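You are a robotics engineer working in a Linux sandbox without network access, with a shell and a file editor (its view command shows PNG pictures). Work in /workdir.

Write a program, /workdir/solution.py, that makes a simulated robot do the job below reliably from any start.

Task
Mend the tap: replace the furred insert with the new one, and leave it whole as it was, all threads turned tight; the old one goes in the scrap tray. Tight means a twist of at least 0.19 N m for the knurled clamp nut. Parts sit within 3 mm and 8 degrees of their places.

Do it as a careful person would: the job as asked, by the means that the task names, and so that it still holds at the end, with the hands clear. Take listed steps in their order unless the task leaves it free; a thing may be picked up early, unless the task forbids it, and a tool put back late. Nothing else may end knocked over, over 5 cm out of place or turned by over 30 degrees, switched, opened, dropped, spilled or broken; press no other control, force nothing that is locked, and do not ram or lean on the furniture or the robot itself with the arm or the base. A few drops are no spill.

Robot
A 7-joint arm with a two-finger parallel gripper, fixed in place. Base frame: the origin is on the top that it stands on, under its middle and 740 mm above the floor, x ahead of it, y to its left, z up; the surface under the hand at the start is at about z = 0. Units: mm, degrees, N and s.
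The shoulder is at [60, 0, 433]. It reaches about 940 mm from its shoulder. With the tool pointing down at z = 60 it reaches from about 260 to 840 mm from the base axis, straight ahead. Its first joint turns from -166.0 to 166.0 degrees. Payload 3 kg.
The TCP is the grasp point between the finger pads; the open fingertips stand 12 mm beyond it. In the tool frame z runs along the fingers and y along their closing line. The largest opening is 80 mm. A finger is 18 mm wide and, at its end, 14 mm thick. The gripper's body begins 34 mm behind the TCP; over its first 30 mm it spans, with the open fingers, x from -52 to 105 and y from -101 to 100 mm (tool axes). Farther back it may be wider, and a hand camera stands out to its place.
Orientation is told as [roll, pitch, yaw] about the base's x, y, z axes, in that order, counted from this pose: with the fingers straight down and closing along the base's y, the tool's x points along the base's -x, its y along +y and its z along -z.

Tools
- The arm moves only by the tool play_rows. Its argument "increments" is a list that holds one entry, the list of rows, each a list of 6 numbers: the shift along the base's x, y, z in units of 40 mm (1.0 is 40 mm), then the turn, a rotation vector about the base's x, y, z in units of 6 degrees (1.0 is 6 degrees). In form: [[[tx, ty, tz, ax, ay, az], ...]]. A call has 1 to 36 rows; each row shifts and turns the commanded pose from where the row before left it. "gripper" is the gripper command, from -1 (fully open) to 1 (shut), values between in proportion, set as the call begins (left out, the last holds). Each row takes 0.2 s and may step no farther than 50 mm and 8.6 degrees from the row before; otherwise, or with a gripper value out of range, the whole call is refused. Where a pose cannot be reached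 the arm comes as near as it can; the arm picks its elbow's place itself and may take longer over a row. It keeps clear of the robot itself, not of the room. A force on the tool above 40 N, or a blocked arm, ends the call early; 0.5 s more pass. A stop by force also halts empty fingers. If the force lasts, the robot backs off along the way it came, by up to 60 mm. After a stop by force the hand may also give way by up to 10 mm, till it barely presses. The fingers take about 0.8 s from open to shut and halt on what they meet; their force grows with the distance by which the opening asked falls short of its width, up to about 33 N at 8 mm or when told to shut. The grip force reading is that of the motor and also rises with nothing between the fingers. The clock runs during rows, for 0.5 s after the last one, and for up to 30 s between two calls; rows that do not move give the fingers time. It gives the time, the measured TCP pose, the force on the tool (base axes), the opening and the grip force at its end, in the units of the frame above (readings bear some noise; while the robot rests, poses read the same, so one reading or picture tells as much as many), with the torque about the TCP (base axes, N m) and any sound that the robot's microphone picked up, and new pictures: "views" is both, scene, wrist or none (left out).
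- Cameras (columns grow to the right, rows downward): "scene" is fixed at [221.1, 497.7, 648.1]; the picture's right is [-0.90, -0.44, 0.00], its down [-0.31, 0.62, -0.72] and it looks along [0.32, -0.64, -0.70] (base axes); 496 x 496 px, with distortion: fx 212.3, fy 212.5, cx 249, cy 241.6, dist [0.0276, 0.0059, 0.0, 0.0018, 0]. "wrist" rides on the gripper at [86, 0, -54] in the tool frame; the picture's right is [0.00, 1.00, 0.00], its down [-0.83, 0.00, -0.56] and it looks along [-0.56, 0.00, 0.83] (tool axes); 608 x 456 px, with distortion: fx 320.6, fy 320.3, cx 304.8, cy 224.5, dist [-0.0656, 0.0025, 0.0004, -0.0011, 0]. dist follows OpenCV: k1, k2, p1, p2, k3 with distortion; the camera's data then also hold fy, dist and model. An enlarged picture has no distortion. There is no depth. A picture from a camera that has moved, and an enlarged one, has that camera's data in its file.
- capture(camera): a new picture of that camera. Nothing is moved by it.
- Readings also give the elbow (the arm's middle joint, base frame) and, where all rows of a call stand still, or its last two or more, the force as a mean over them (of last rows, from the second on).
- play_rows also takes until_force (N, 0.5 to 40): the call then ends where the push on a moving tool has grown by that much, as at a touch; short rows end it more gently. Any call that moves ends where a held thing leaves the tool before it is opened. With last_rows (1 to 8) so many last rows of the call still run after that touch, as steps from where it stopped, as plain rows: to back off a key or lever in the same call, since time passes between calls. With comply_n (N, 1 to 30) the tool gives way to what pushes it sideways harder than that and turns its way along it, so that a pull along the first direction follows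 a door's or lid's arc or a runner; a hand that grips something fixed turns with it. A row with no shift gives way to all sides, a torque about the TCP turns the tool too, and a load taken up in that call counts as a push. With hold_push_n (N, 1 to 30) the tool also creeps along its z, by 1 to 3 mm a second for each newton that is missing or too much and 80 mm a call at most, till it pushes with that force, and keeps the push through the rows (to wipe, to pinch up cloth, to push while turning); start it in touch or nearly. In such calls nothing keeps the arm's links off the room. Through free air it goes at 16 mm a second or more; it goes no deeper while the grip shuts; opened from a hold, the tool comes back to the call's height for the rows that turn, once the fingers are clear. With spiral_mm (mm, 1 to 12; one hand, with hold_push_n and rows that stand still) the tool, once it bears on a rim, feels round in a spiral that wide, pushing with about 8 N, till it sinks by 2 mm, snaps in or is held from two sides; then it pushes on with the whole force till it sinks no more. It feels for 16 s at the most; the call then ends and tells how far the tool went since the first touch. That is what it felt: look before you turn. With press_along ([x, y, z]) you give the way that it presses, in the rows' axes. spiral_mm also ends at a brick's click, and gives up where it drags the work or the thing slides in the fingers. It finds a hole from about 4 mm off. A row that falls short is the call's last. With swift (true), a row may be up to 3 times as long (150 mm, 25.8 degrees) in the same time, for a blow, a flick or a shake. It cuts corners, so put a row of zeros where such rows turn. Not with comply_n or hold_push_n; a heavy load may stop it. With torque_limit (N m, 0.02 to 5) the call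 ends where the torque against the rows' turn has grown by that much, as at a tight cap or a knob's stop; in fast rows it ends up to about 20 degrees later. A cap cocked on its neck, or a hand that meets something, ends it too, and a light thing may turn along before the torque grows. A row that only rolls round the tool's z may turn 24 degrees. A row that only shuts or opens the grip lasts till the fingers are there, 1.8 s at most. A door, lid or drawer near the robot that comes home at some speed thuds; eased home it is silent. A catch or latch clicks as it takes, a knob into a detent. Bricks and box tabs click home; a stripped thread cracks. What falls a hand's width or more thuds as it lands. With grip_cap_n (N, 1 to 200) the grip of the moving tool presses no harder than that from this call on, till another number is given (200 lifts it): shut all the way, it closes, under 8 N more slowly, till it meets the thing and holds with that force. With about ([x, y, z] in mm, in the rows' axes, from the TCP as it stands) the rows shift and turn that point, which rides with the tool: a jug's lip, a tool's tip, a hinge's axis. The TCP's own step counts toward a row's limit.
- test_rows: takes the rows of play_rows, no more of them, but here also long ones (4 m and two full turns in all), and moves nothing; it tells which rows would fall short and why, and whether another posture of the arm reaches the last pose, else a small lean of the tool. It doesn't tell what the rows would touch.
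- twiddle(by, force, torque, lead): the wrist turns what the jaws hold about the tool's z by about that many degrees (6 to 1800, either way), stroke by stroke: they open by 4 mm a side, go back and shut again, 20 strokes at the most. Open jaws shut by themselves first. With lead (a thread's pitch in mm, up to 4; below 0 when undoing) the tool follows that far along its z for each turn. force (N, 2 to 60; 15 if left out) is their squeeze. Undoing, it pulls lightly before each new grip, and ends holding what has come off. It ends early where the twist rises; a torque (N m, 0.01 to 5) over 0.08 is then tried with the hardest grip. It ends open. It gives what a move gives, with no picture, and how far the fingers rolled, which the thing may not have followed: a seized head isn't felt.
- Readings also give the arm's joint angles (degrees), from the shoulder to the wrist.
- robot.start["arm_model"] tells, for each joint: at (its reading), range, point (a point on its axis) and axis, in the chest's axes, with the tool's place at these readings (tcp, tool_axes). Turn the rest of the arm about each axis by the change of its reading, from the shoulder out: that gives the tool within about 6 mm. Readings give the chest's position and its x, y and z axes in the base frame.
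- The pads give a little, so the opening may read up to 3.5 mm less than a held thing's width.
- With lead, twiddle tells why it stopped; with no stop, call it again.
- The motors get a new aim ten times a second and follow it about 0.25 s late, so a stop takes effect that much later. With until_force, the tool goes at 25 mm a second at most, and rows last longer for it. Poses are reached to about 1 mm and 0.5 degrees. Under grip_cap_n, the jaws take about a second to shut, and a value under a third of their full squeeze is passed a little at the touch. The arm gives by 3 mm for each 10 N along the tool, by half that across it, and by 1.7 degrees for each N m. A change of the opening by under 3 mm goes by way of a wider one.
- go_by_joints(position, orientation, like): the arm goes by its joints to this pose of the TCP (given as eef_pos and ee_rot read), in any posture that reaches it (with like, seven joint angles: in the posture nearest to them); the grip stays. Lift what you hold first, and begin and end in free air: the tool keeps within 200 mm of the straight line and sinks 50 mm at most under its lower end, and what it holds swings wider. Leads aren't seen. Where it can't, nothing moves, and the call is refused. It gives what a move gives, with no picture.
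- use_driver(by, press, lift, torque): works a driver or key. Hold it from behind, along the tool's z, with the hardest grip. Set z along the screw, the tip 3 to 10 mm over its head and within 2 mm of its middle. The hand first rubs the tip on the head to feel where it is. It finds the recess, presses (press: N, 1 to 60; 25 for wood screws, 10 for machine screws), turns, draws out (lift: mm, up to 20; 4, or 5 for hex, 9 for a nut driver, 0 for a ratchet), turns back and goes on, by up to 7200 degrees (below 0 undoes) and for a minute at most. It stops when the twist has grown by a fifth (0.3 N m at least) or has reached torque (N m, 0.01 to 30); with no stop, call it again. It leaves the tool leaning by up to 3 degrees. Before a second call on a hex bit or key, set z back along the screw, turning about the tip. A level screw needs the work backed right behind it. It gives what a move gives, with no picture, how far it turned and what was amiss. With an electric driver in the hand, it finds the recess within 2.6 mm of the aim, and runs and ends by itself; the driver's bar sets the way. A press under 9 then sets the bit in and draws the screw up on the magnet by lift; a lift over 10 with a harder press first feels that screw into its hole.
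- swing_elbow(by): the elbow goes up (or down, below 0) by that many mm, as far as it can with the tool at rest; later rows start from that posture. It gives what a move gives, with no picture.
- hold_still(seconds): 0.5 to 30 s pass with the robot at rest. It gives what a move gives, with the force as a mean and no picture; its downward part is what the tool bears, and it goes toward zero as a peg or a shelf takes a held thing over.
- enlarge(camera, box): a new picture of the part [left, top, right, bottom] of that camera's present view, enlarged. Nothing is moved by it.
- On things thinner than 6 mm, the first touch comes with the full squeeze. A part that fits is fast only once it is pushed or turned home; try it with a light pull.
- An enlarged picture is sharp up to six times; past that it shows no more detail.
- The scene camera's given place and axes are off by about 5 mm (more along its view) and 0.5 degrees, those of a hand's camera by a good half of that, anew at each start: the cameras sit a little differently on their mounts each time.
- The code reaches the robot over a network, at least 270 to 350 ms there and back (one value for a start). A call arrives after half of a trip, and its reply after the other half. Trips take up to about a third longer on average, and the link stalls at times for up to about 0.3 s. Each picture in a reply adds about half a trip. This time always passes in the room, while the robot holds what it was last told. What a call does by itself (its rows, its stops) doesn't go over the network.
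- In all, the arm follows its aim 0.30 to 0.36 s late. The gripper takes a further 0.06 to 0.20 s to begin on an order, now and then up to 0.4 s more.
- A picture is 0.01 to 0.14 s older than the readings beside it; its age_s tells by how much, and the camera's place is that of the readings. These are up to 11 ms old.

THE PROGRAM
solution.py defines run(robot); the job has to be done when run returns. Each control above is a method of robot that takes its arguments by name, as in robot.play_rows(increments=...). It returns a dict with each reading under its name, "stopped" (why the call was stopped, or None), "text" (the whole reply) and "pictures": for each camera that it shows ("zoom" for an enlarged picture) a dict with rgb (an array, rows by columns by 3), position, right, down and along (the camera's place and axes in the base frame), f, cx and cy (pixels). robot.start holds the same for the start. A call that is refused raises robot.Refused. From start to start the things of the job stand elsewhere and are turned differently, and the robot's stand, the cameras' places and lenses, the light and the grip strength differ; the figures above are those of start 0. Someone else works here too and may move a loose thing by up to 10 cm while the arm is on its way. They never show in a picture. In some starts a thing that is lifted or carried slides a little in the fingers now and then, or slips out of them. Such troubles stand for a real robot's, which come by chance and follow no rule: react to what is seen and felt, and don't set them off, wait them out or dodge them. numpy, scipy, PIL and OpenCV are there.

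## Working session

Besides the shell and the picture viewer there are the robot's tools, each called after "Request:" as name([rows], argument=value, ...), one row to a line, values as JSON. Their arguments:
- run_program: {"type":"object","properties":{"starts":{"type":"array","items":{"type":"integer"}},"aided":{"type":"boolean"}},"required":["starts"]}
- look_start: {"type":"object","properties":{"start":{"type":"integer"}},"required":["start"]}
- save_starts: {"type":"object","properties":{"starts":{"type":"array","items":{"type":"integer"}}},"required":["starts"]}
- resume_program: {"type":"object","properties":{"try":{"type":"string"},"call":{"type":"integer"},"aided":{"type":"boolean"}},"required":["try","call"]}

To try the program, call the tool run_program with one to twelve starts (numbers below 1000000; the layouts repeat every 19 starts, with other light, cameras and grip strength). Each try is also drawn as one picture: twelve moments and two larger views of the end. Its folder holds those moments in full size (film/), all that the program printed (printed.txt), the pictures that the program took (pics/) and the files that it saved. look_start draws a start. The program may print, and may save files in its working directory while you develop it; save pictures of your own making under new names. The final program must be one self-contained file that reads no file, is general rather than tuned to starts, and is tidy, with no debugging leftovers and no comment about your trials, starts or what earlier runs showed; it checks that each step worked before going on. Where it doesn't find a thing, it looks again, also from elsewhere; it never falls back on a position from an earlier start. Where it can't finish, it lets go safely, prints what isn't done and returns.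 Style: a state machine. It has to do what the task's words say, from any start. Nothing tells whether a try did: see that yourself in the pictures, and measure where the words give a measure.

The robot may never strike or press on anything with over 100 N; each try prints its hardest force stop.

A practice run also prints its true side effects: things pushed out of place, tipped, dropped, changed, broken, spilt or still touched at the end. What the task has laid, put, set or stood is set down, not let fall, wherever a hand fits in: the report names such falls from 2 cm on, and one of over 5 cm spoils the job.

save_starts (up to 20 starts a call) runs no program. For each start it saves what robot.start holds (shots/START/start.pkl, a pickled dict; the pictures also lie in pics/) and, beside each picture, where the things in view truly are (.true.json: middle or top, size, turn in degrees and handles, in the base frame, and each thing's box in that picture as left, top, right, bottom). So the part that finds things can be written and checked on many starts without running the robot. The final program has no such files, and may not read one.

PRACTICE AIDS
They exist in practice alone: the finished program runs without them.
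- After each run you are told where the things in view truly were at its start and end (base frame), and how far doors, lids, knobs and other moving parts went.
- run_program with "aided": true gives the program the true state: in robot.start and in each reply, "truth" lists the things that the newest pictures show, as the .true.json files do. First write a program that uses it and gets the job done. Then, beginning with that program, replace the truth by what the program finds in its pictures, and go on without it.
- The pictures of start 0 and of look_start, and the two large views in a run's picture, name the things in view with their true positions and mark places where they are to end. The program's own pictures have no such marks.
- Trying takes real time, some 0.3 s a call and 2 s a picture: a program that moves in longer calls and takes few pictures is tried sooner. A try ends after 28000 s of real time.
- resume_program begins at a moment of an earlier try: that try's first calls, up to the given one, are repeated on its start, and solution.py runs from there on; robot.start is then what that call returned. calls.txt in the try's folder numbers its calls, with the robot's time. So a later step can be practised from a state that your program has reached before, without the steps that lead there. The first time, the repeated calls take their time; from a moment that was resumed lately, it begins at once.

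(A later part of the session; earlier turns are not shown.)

```bash
cd /workdir; cat exp/head.py; cat exp/v1.py | sed -n '1,400p'; cat dv.py
```

```text
import json, math
import numpy as np
from PIL import Image
from scipy.spatial.transform import Rotation as Rot
DOWN=np.diag([-1.,1,-1])
def rz(a): return Rot.from_euler('z',a,degrees=True).as_matrix()
def ori(a): return Rot.from_euler('xyz',a,degrees=True).as_matrix()@DOWN
def az(p): return math.degrees(math.atan2(p[1],p[0]-60))
def wrap(a): return (a+180)%360-180
LOG=open('log.txt','w')
def log(*a): print(*a,file=LOG,flush=True)
class Arm:
    def __init__(s,robot):
        s.robot=robot; s.truth={}; s.n=0; s.calls=0; s.note(robot.start); s.aim=np.r_[s.p,s.r['ee_rot']]
    def note(s,r):
        if 'eef_pos' in r: s.r=r; s.p=np.array(r['eef_pos'],float); s.w=r['grip_width']
        s.seen={t['name']:t for t in (r.get('truth') or [])}; s.truth.update(s.seen)
        return r
    def sync(s):
        a=np.array(s.r['ee_rot'],float); a[2]=s.aim[5]+wrap(a[2]-s.aim[5]); s.aim=np.r_[s.p,a]
    def run(s,poses,tag='',**k):
        while poses:
            part,poses=poses[:36],poses[36:]
            rows=[];a=s.aim
            for b in part:
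                rows.append([*map(float,(b[:3]-a[:3])/40),*map(float,Rot.from_matrix(ori(b[3:])@ori(a[3:]).T).as_rotvec(degrees=True)/6)]); a=b
            y0=s.aim[5]; j0=s.r['joint angles'][6]
            r=s.note(s.robot.play_rows(increments=[rows],**k)); s.aim=a; s.calls+=1
            extra=[l for l in r['text'].split('\n') if not l.startswith('joints allow') and l.split(':')[0] not in('time','eef_pos','ee_rot','contact_force','moment','grip_width','finger_force','joint angles','elbow','chest position','chest axes')]
            log(s.calls,tag,'t',r['time'],'p',r['eef_pos'],'r',r['ee_rot'],'F',r['contact_force'],'M',r['moment'],'w',s.w,'j7',r['joint angles'][6],'STOP' if r['stopped'] else '',[e[:200] for e in extra])
            if r['stopped'] or 'hold_push_n' in k:
                s.aim=s.aim.copy(); s.aim[5]=y0-(r['joint angles'][6]-j0); s.sync(); break
        return r
    def go(s,*legs,tag='go',**k):
        poses=[];a=s.aim
        for leg in legs:
            b=a.copy(); 
            for i,key in enumerate(('x','y','z','roll','pitch','yaw')):
                if key in leg: b[i]=leg[key]
            if 'xy' in leg: b[:2]=leg['xy'][:2]
            if 'p' in leg: b[:3]=leg['p']
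            d=b-a; spin=np.abs(d[:5]).max()<1e-6 or leg.get('spin')
            n=max(1,math.ceil(max(np.linalg.norm(d[:3])/leg.get('step',45),np.abs(d[3:]).sum()/(leg.get('rate',22) if spin else 8.3))))
            poses+=[a+d*(i+1)/n for i in range(n)]; a=b
        return s.run(poses,tag,**k)
    def settle(s,p,tol=.5):
        for i in range(3):
            e=np.array(p)-s.p
            if np.linalg.norm(e[:2])<tol and abs(e[2])<1: break
            s.aim[:3]=s.p; s.go(dict(p=p),tag='  fix')
    def grip(s,w): return s.run([s.aim.copy()],'grip',gripper=float(np.clip(1-w/40,-1,1)))
    def save(s,name,p):
        name='%03d_%s'%(s.n,name); s.n+=1
        Image.fromarray(p['rgb']).save(name+'.png')
        json.dump({a:(np.array(b).tolist()) for a,b in p.items() if a!='rgb'}|{'eef':s.r['eef_pos'],'rot':s.r['ee_rot'],'truth':s.truth,'q':s.r['joint angles'],'w':s.w},open(name+'.json','w'))
    def cap(s,name,cam='wrist'):
        old=dict(s.truth)
        r=s.note(s.robot.capture(camera=cam)); s.save(name,r['pictures'][cam]); s.calls+=1
        for n,t in s.seen.items():
            if n in old and (np.abs(np.array(t.get('centre',t.get('top')))-old[n].get('centre',old[n].get('top'))).max()>0 or abs(wrap(t['yaw']-old[n]['yaw']))>0 or t.get('tilt')!=old[n].get('tilt')):
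                c=np.array(t.get('centre',t.get('top')))
                log('     T',name,n,c,'rel',np.round(c-s.p,1),'yaw',t['yaw'],'tilt',t.get('tilt'),t.get('foot_top_z'))
    def zoom(s,name,pt,half):
        R=ori(s.r['ee_rot']); C=s.p+R@np.array([86,0,-54.]); v=R.T@(np.array(pt,float)-C)
        z=v@[-.563,0,.826]; u=304.8+320.6*v[1]/z; w=224.5+320.6*(v@[-.826,0,-.563])/z
        h=max(38,320.6*half/z)
        box=[int(np.clip(x,0,m)) for x,m in zip([u-h*4/3,w-h,u+h*4/3,w+h],[608,456,608,456])]
        r=s.note(s.robot.enlarge(camera='wrist',box=box)); s.save(name,r['pictures']['zoom']); s.calls+=1
import json, math
import numpy as np
from PIL import Image
from scipy.spatial.transform import Rotation as Rot
DOWN=np.diag([-1.,1,-1])
def rz(a): return Rot.from_euler('z',a,degrees=True).as_matrix()
def ori(a): return Rot.from_euler('xyz',a,degrees=True).as_matrix()@DOWN
def az(p): return math.degrees(math.atan2(p[1],p[0]-60))
def wrap(a): return (a+180)%360-180
LOG=open('log.txt','w')
def log(*a): print(*a,file=LOG,flush=True)
class Arm:
    def __init__(s,robot):
        s.robot=robot; s.truth={}; s.n=0; s.calls=0; s.note(robot.start); s.aim=np.r_[s.p,s.r['ee_rot']]
    def note(s,r):
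        if 'eef_pos' in r: s.r=r; s.p=np.array(r['eef_pos'],float); s.w=r['grip_width']
        s.seen={t['name']:t for t in (r.get('truth') or [])}; s.truth.update(s.seen)
        return r
    def sync(s):
        a=np.array(s.r['ee_rot'],float); a[2]=s.aim[5]+wrap(a[2]-s.aim[5]); s.aim=np.r_[s.p,a]
    def run(s,poses,tag='',**k):
        while poses:
            part,poses=poses[:36],poses[36:]
            rows=[];a=s.aim
            for b in part:
                rows.append([*map(float,(b[:3]-a[:3])/40),*map(float,Rot.from_matrix(ori(b[3:])@ori(a[3:]).T).as_rotvec(degrees=True)/6)]); a=b
            y0=s.aim[5]; j0=s.r['joint angles'][6]
            r=s.note(s.robot.play_rows(increments=[rows],**k)); s.aim=a; s.calls+=1
            extra=[l for l in r['text'].split('\n') if not l.startswith('joints allow') and l.split(':')[0] not in('time','eef_pos','ee_rot','contact_force','moment','grip_width','finger_force','joint angles','elbow','chest position','chest axes')]
            log(s.calls,tag,'t',r['time'],'p',r['eef_pos'],'r',r['ee_rot'],'F',r['contact_force'],'M',r['moment'],'w',s.w,'j7',r['joint angles'][6],'STOP' if r['stopped'] else '',[e[:200] for e in extra])
            if r['stopped'] or 'hold_push_n' in k:
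                s.aim=s.aim.copy(); s.aim[5]=y0-(r['joint angles'][6]-j0); s.sync(); break
        return r
    def go(s,*legs,tag='go',**k):
        poses=[];a=s.aim
        for leg in legs:
            b=a.copy(); 
            for i,key in enumerate(('x','y','z','roll','pitch','yaw')):
                if key in leg: b[i]=leg[key]
            if 'xy' in leg: b[:2]=leg['xy'][:2]
            if 'p' in leg: b[:3]=leg['p']
            d=b-a; spin=np.abs(d[:5]).max()<1e-6 or leg.get('spin')
            n=max(1,math.ceil(max(np.linalg.norm(d[:3])/leg.get('step',45),np.abs(d[3:]).sum()/(leg.get('rate',22) if spin else 8.3))))
            poses+=[a+d*(i+1)/n for i in range(n)]; a=b
        return s.run(poses,tag,**k)
    def settle(s,p,tol=.5):
        for i in range(3):
            e=np.array(p)-s.p
            if np.linalg.norm(e[:2])<tol and abs(e[2])<1: break
            s.aim[:3]=s.p; s.go(dict(p=p),tag='  fix')
    def grip(s,w): return s.run([s.aim.copy()],'grip',gripper=float(np.clip(1-w/40,-1,1)))
    def save(s,name,p):
        name='%03d_%s'%(s.n,name); s.n+=1
        Image.fromarray(p['rgb']).save(name+'.png')
        json.dump({a:(np.array(b).tolist()) for a,b in p.items() if a!='rgb'}|{'eef':s.r['eef_pos'],'rot':s.r['ee_rot'],'truth':s.truth,'q':s.r['joint angles'],'w':s.w},open(name+'.json','w'))
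    def cap(s,name,cam='wrist'):
        old=dict(s.truth)
        r=s.note(s.robot.capture(camera=cam)); s.save(name,r['pictures'][cam]); s.calls+=1
        for n,t in s.seen.items():
            if n in old and (np.abs(np.array(t.get('centre',t.get('top')))-old[n].get('centre',old[n].get('top'))).max()>0 or abs(wrap(t['yaw']-old[n]['yaw']))>0 or t.get('tilt')!=old[n].get('tilt')):
                c=np.array(t.get('centre',t.get('top')))
                log('     T',name,n,c,'rel',np.round(c-s.p,1),'yaw',t['yaw'],'tilt',t.get('tilt'),t.get('foot_top_z'))
    def zoom(s,name,pt,half):
        R=ori(s.r['ee_rot']); C=s.p+R@np.array([86,0,-54.]); v=R.T@(np.array(pt,float)-C)
        z=v@[-.563,0,.826]; u=304.8+320.6*v[1]/z; w=224.5+320.6*(v@[-.826,0,-.563])/z
        h=max(38,320.6*half/z)
        box=[int(np.clip(x,0,m)) for x,m in zip([u-h*4/3,w-h,u+h*4/3,w+h],[608,456,608,456])]
        r=s.note(s.robot.enlarge(camera='wrist',box=box)); s.save(name,r['pictures']['zoom']); s.calls+=1
PARTS={'lever':('tap lever',164.5,14.5,37.4,26),'ring':('heat stop ring',156,13,31.7,8),'shroud':('tap shroud',88,63,55,66),'nut':('knurled clamp nut',94,56.5,47.6,56),
 'cart':('tap cartridge',110,46.5,23.5,72),'old':('furred insert',88,24.5,33.6,28),'new':('new insert',88,24.5,33.6,28)}
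class Lost(Exception): pass
def run(robot):
    a=Arm(robot)
    try: job(a)
    except Lost as e:
        log('LOST',e); print('LOST',e)
        a.cap('lost'); a.cap('lost','scene')
        a.go(dict(z=max(a.p[2],300)),gripper=-1); a.cap('lost');a.go(dict(z=420)); a.cap('lost');a.go(dict(yaw=az(a.p)+90));a.cap('lost'); a.cap('lost','scene')
def job(a):
    def legal(yaw,p,sym=360,pref=None):
        c=az(p)+45 if pref is None else pref
        return c+(yaw-c+sym/2)%sym-sym/2
    p=a.p.copy(); z=az(p)
    a.go(dict(z=450,yaw=z)); a.go(dict(yaw=z-90))
    for i in range(4):
        a.cap('s%d'%i)
        if i<3: a.go(dict(yaw=a.aim[5]+90))
    t=a.truth.get('tap shroud'); T=np.array(t['centre'])[:2]; TY=t['yaw']; RT=rz(TY)[:2,:2]
    z=az(T)
    a.go(dict(xy=T,z=430,yaw=z+180))
    for i in range(4):
        a.cap('t%d'%i)
        if i<3: a.go(dict(yaw=a.aim[5]-90))
    a.go(dict(z=260))
    for i in range(4):
        a.cap('u%d'%i)
        if i<3: a.go(dict(yaw=a.aim[5]+90))
    def pos(n): t=a.truth[n]; return np.array(t.get('centre',t.get('top')),float)
    tray=pos('scrap tray')[:2]; new=pos('new insert')[:2]
    spots={}
    def spot(name,tall):
        best=None
        for x in range(-320,330,10):
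            for y in range(-340,-100,10):
                P=T+RT@[x,y]; rr=np.hypot(P[0]-60,P[1])
                if not 330<rr<680 or (P[0]<300 and abs(P[1])<330): continue
                if np.linalg.norm(P-tray)<(200 if tall else 150) or np.linalg.norm(P-new)<(160 if tall else 110): continue
                if np.hypot(x-np.clip(x,0,110),y)<(150 if tall else 190): continue
                if any(np.linalg.norm(P-Q)<(150 if n=='lever' else 90) for n,Q in spots.items()): continue
                u=(np.array([60,0])-P)/rr; W=P+u*np.clip((T-P)@u,0,250)
                if np.linalg.norm(W-T)<140: continue
                c=np.hypot(x,y)
                if best is None or c<best[0]: best=c,P
        if best is None: raise Lost('no spot')
        spots[name]=best[1]; return best[1]
    YT=legal(TY,T,180)
    YL=legal(TY+180,T)
    if not -100<YL-az(T)<190: YL=legal(TY,T)
    side=1 if abs(wrap(YL-TY))>90 else -1
    def check(n):
        if a.w<PARTS[n][3]-8 or 'left the tool' in (a.r['stopped'] or ''): raise Lost(n)
    def hand(n,tag):
        check(n); a.cap(n+'_'+tag); a.zoom(n+'_'+tag+'z',a.p+[0,0,-PARTS[n][2]+PARTS[n][4]/2],max(36,PARTS[n][4]*.75) if n!='lever' else 70)
    def pick(n,P,foot,yaw,pitch=0,top=None):
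        name,_,g,w,h=PARTS[n]
        a.go(dict(z=max(a.aim[2],foot+g+65,230)),dict(xy=P,yaw=yaw,pitch=0),dict(z=foot+g+65),gripper=-1,tag='to '+n)
        a.cap(n+'_pre'); a.zoom(n+'_prez',[*P,foot+h/2],max(32,h*.7) if n!='lever' else 85)
        if foot<10:
            t=a.truth[name]; Q=pos(name)[:2]
            if n=='lever': Q=Q-37.5*rz(t['yaw'])[:2,0]
            if np.linalg.norm(Q-P)>8: log('MOVED',n,Q-P); print('MOVED',n,Q-P,t); return pick(n,Q,foot,legal(t['yaw'],Q,180,yaw),pitch)
            P=Q; yaw=legal(t['yaw'],Q,180,yaw) if n in('lever','new','cart') else yaw
        G=np.r_[P,foot+g]
        a.go(dict(p=G+[0,0,20],yaw=yaw,pitch=pitch),dict(p=G,step=4),gripper=1-min(80,w+28)/40,tag='down'); a.settle(G)
        a.cap(n+'_at')
        a.grip(0); hand(n,'held')
        a.go(dict(z=G[2]+(12 if foot<10 else 30),step=5),dict(z=G[2]+(40 if foot<10 else 45)),tag='lift'); hand(n,'lifted')
        return yaw
    def park(n,P,yaw,floor=0,pitch=0,H=None):
        name,_,g,w,h=PARTS[n]
        H=max(a.aim[2],(196 if n in('lever','ring','shroud','nut') else 135)+g)
        a.go(dict(z=H,step=15),tag='up'); check(n)
        a.go(dict(xy=P,yaw=yaw),dict(z=floor+g+14,pitch=pitch),tag='carry'); hand(n,'over')
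        a.go(dict(z=floor+g-10,step=2),until_force=4,tag='set'); check(n)
        a.grip(min(80,w+24)); a.go(dict(z=a.aim[2]+25,step=10),dict(z=floor+g+65,pitch=0),tag='off'); a.cap(n+'_parked'); a.zoom(n+'_parkedz',[*P,floor+h/2],max(32,h*.7) if n!='lever' else 85)
    def fit(n,yaw,top):
        name,foot,g,w,h=PARTS[n]
        a.go(dict(z=top+g+14,pitch=0),tag='up'); check(n)
        a.go(dict(xy=T,yaw=yaw),dict(z=top+g+4,step=2.5),tag='carry'); hand(n,'over')
        c=pos(name)[:2]
        if n=='lever': c=c-37.5*rz(a.truth[name]['yaw'])[:2,0]
        e=T-c if np.linalg.norm(T-c)>1.3 else 0*T
        G=np.r_[a.p[:2]+e if np.any(e) else T,top+g+4]; a.settle(G)
        a.go(dict(z=foot+g-4,step=3),until_force=5,tag='insert'); check(n)
        if a.p[2]>foot+g+2.5:
            a.run([a.aim.copy()]*10,'spiral',hold_push_n=6,spiral_mm=3); check(n)
            a.go(dict(z=foot+g-4,step=3),until_force=5,tag='insert'); check(n)
        hand(n,'in')
    def leave(n):
        a.grip(min(80,PARTS[n][3]+24)); a.go(dict(z=a.aim[2]+30,step=10),dict(z=a.aim[2]+65)); a.cap(n+'_done'); a.zoom(n+'_donez',[*T,PARTS[n][1]+PARTS[n][4]/2],45)
    yaws={}
    pick('lever',T,164.5,YL); P=spot('lever',0); yaws['lever']=az(P)+(0 if side<0 else 0)+45; park('lever',P,legal(YL,P) if -100<legal(YL,P)-az(P)<190 else YL,pitch=-7*side); yaws['lever']=a.aim[5]
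    a.go(dict(z=240),dict(xy=T,yaw=z-90))
    for i in range(4):
        a.cap('r%d'%i); a.zoom('rz%d'%i,[*T,160],36)
        if i<3: a.go(dict(yaw=a.aim[5]+90))
    for n in('ring','shroud'):
        pick(n,T,PARTS[n][1],YT); park(n,spot(n,n!='ring'),YT)
    a.go(dict(z=230),dict(xy=T,yaw=z-70),dict(z=215),gripper=-1); a.cap('nut_tap'); a.zoom('nut_tapz',[*T,135],50)
    a.go(dict(z=170),dict(z=151,step=4),gripper=1-62/40); a.settle([*T,151])
    for i in range(5):
        a.grip(0); a.go(dict(yaw=a.aim[5]+240,z=152.2,spin=1),tag='undo')
        if i<4: a.grip(62); a.go(dict(yaw=z-70,z=151,spin=1),tag='back'); a.settle([*T,151],.8)
    hand('nut','held'); a.go(dict(z=190,step=5),tag='lift'); hand('nut','lifted'); P=spot('nut',1); park('nut',P,az(P)+120); yaws['nut']=a.aim[5]
    for n in('cart','old'):
        pick(n,T,PARTS[n][1],YT)
        if n=='cart': park(n,spot(n,1),YT)
        else:
            a.go(dict(z=260)); check(n);a.cap('traylook'); P=pos('scrap tray')[:2]; rr=np.hypot(P[0]-60,P[1])
            if rr>750: P=P+(np.array([60,0])-P)/rr*min(35,rr-750)
            park(n,P,legal(a.truth['scrap tray']['yaw']+90,P,180,az(P)),floor=4)
    a.go(dict(z=230),dict(xy=T,yaw=YT),dict(z=170)); a.cap('seat'); a.zoom('seatz',[*T,95],32)
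    P=pos('new insert')[:2]; ny=a.truth['new insert']['yaw']
    pick('new',P,0,legal(ny,P,180)); fit('new',YT,98); leave('new')
    pick('cart',spots['cart'],0,YT); fit('cart',YT,116); leave('cart')
    pick('nut',spots['nut'],0,yaws['nut']); fit('nut',z+170,182)
    for i in range(7):
        r=a.go(dict(yaw=z-70,z=a.aim[2]-1.2,spin=1,rate=22 if i<4 else 10),tag='tighten',torque_limit=.28)
        if r['stopped']: break
        a.grip(62); a.go(dict(yaw=z+170,z=151.5,spin=1),tag='back'); a.settle([*T,151.5],.8); a.grip(0)
    leave('nut')
    for n in('shroud','ring'):
        pick(n,spots[n],0,YT); fit(n,YT,182); leave(n)
    pick('lever',spots['lever'],2.5,yaws['lever'],pitch=-7*side); fit('lever',YL,182); a.settle([*T,a.p[2]]); leave('lever')
    a.go(dict(z=330)); a.cap('end'); a.cap('end','scene')
    print('done',a.r['time'],a.calls)
from mend import *
import dev,glob,json,time,os
from dev import grid
DOWN=pose(pitch=180)
def toolof(p): r=p['rot']; return pose(p['eef'],r[2],r[1],r[0])@DOWN
def camera():
    p=dev.load('runs/019_start20/000_s0'); c=Camera(p,toolof(p))
    c.mount=pose((86.15,0,-53.5)); c.mount[:3,:3]=np.transpose([[0,1,0],[-.8264,0,-.5631],[-.5631,0,.8264]]); return c
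def views(c,d,*pats):
    out=[]
    for pat in pats:
        for f in sorted(glob.glob(f'{d}/{pat}.png')+glob.glob(f'{d}/[0-9][0-9][0-9]_{pat}.png')):
            p=dev.load(f); v=View(c,p,p['w']); v.name=f; out.append(v)
    return out
def truetap(d):
    t=json.load(open(glob.glob(d+'/*u3.json')[0]))['truth']['tap shroud']; return pose(t['centre'][:2],t['yaw'])
def draw(v,shape,placed,reach=1.0,crop=True,k=1):
    im=cv2.resize(v.picture['rgb'],None,fx=k,fy=k,interpolation=cv2.INTER_CUBIC).copy()
    u=cv2.resize(v.usable,None,fx=k,fy=k); im[u==0]//=2
    e=shape.seen_from(apply(inv(placed),v.eye)); uv=v.project(apply(placed,e[:,:3]))
    for a in (uv+.5)*k-.5: cv2.circle(im,(int(a[0]*8),int(a[1]*8)),8,(0,0,255),-1,cv2.LINE_AA,3)
    return im
DIRS=[dev.sdir(s) for s in range(19)]+sorted(glob.glob('runs/019_*'))
np.set_printoptions(precision=2,suppress=True,linewidth=160)
def tomo(items,rs,zs,kind='round',span=None,occ=None):
    """items: (view,pose). mean edge strength for circles (r,z) or lines"""
    Rr,Z=np.meshgrid(rs,zs); acc=np.zeros(Rr.shape); cnt=np.zeros(Rr.shape)
    for v,q in items:
        G=slopes(v.lab); eye=apply(inv(q),v.eye)
        for t in (np.linspace(0,2*np.pi,36,endpoint=False) if kind=='round' else np.linspace(*span,10)):
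            if kind=='round': P=np.dstack([Rr*np.cos(t),Rr*np.sin(t),Z]); tan=np.array([-np.sin(t),np.cos(t),0])
            elif kind=='x': P=np.dstack([t+0*Z,Rr,Z]); tan=np.array([1,0,0])
            else: P=np.dstack([Rr,t+0*Z,Z]); tan=np.array([0,1,0])
            uv=v.project(apply(q,P)); al=v.project(apply(q,P+.1*tan))-uv; al/=norm(al,axis=2,keepdims=True)+1e-9
            gx,gy=(sample(g,uv) for g in G)
            rise=norm(gx*al[...,1:]-gy*al[...,:1],axis=2); dr=norm(gx*al[...,:1]+gy*al[...,1:],axis=2)
            s=np.maximum(rise-3*dr-.1,0); s=s/(s+2.5); ok=v.shows(uv)
            acc+=s*ok; cnt+=ok
    return acc/np.maximum(cnt,cnt.max()*.3)
def tomoimg(A,rs,zs,title='',k=None):
    st=rs[1]-rs[0]; k=k or max(1,int(round(12*st)))
    im=cv2.applyColorMap((np.clip(A/A.max(),0,1)*255).astype(np.uint8)[::-1],cv2.COLORMAP_INFERNO)[...,::-1]
    im=cv2.resize(im,None,fx=k,fy=k,interpolation=cv2.INTER_LINEAR).copy()
    pk=np.argwhere((A==ndimage.maximum_filter(A,int(2.5/st)|1))&(A>.42*A.max()))
    pk=sorted(pk,key=lambda p:-A[tuple(p)])[:14]
    for i,j in pk:
        c=(int((j+.5)*k),int((len(zs)-1-i+.5)*k)); cv2.circle(im,c,4,(0,255,255),1); cv2.putText(im,'%.1f,%.1f'%(rs[j],zs[i]),(c[0]+5,c[1]),0,.38,(0,255,0),1)
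    cv2.putText(im,title,(4,14),0,.5,(255,255,255),1)
    print(title,[(round(float(rs[j]),2),round(float(zs[i]),2),round(float(A[i,j]),2)) for i,j in pk])
    return im
def calib(d,extra=()):
    c=camera(); T=truetap(d); vs=views(c,d,'s?','t?','u?',*extra)
    q,a=refine(PLATE+WHOLE.bare(),vs,T,[20,20,0,0,0,10],(8,5,3,2,1.2),True)
    return c,q,a
def calib(d):
    c=camera(); T=truetap(d)
    q,a=refine(PLATE+WHOLE.bare(),views(c,d,'s?','t?','u?'),T,[20,20,0,0,0,10],(8,5,3,2,1.2),True)
    rv=views(c,d,'rz?','ring_prez','ring_heldz'); b=0
    if rv:
        c.knowledge=c.knowledge*.3
        r,b=refine(RING.raised(156)+STEM.raised(110).bare(),rv,q,[2,2,0,0,0,0],(3,2,1.2,.8,.6),True)
        q,a=refine(PLATE+WHOLE.bare(),views(c,d,'t?','u?'),q,[20,20,0,0,0,10],(3,2,1.2))
        c.ring=r
    return c,q,(a,b)
import pickle
ST=pickle.load(open('state.pkl','rb'))
def cam_of(d):
    c=camera(); c.error=ST[d]['err'].copy(); return c
def tr(v,n):
    t=v.picture['truth'][n]; return t
def leverpose(v):
    t=tr(v,'tap lever'); q=pose(t['centre'],t['yaw'],t['tilt'])@pose((-36.7,0,-13)); return q
```

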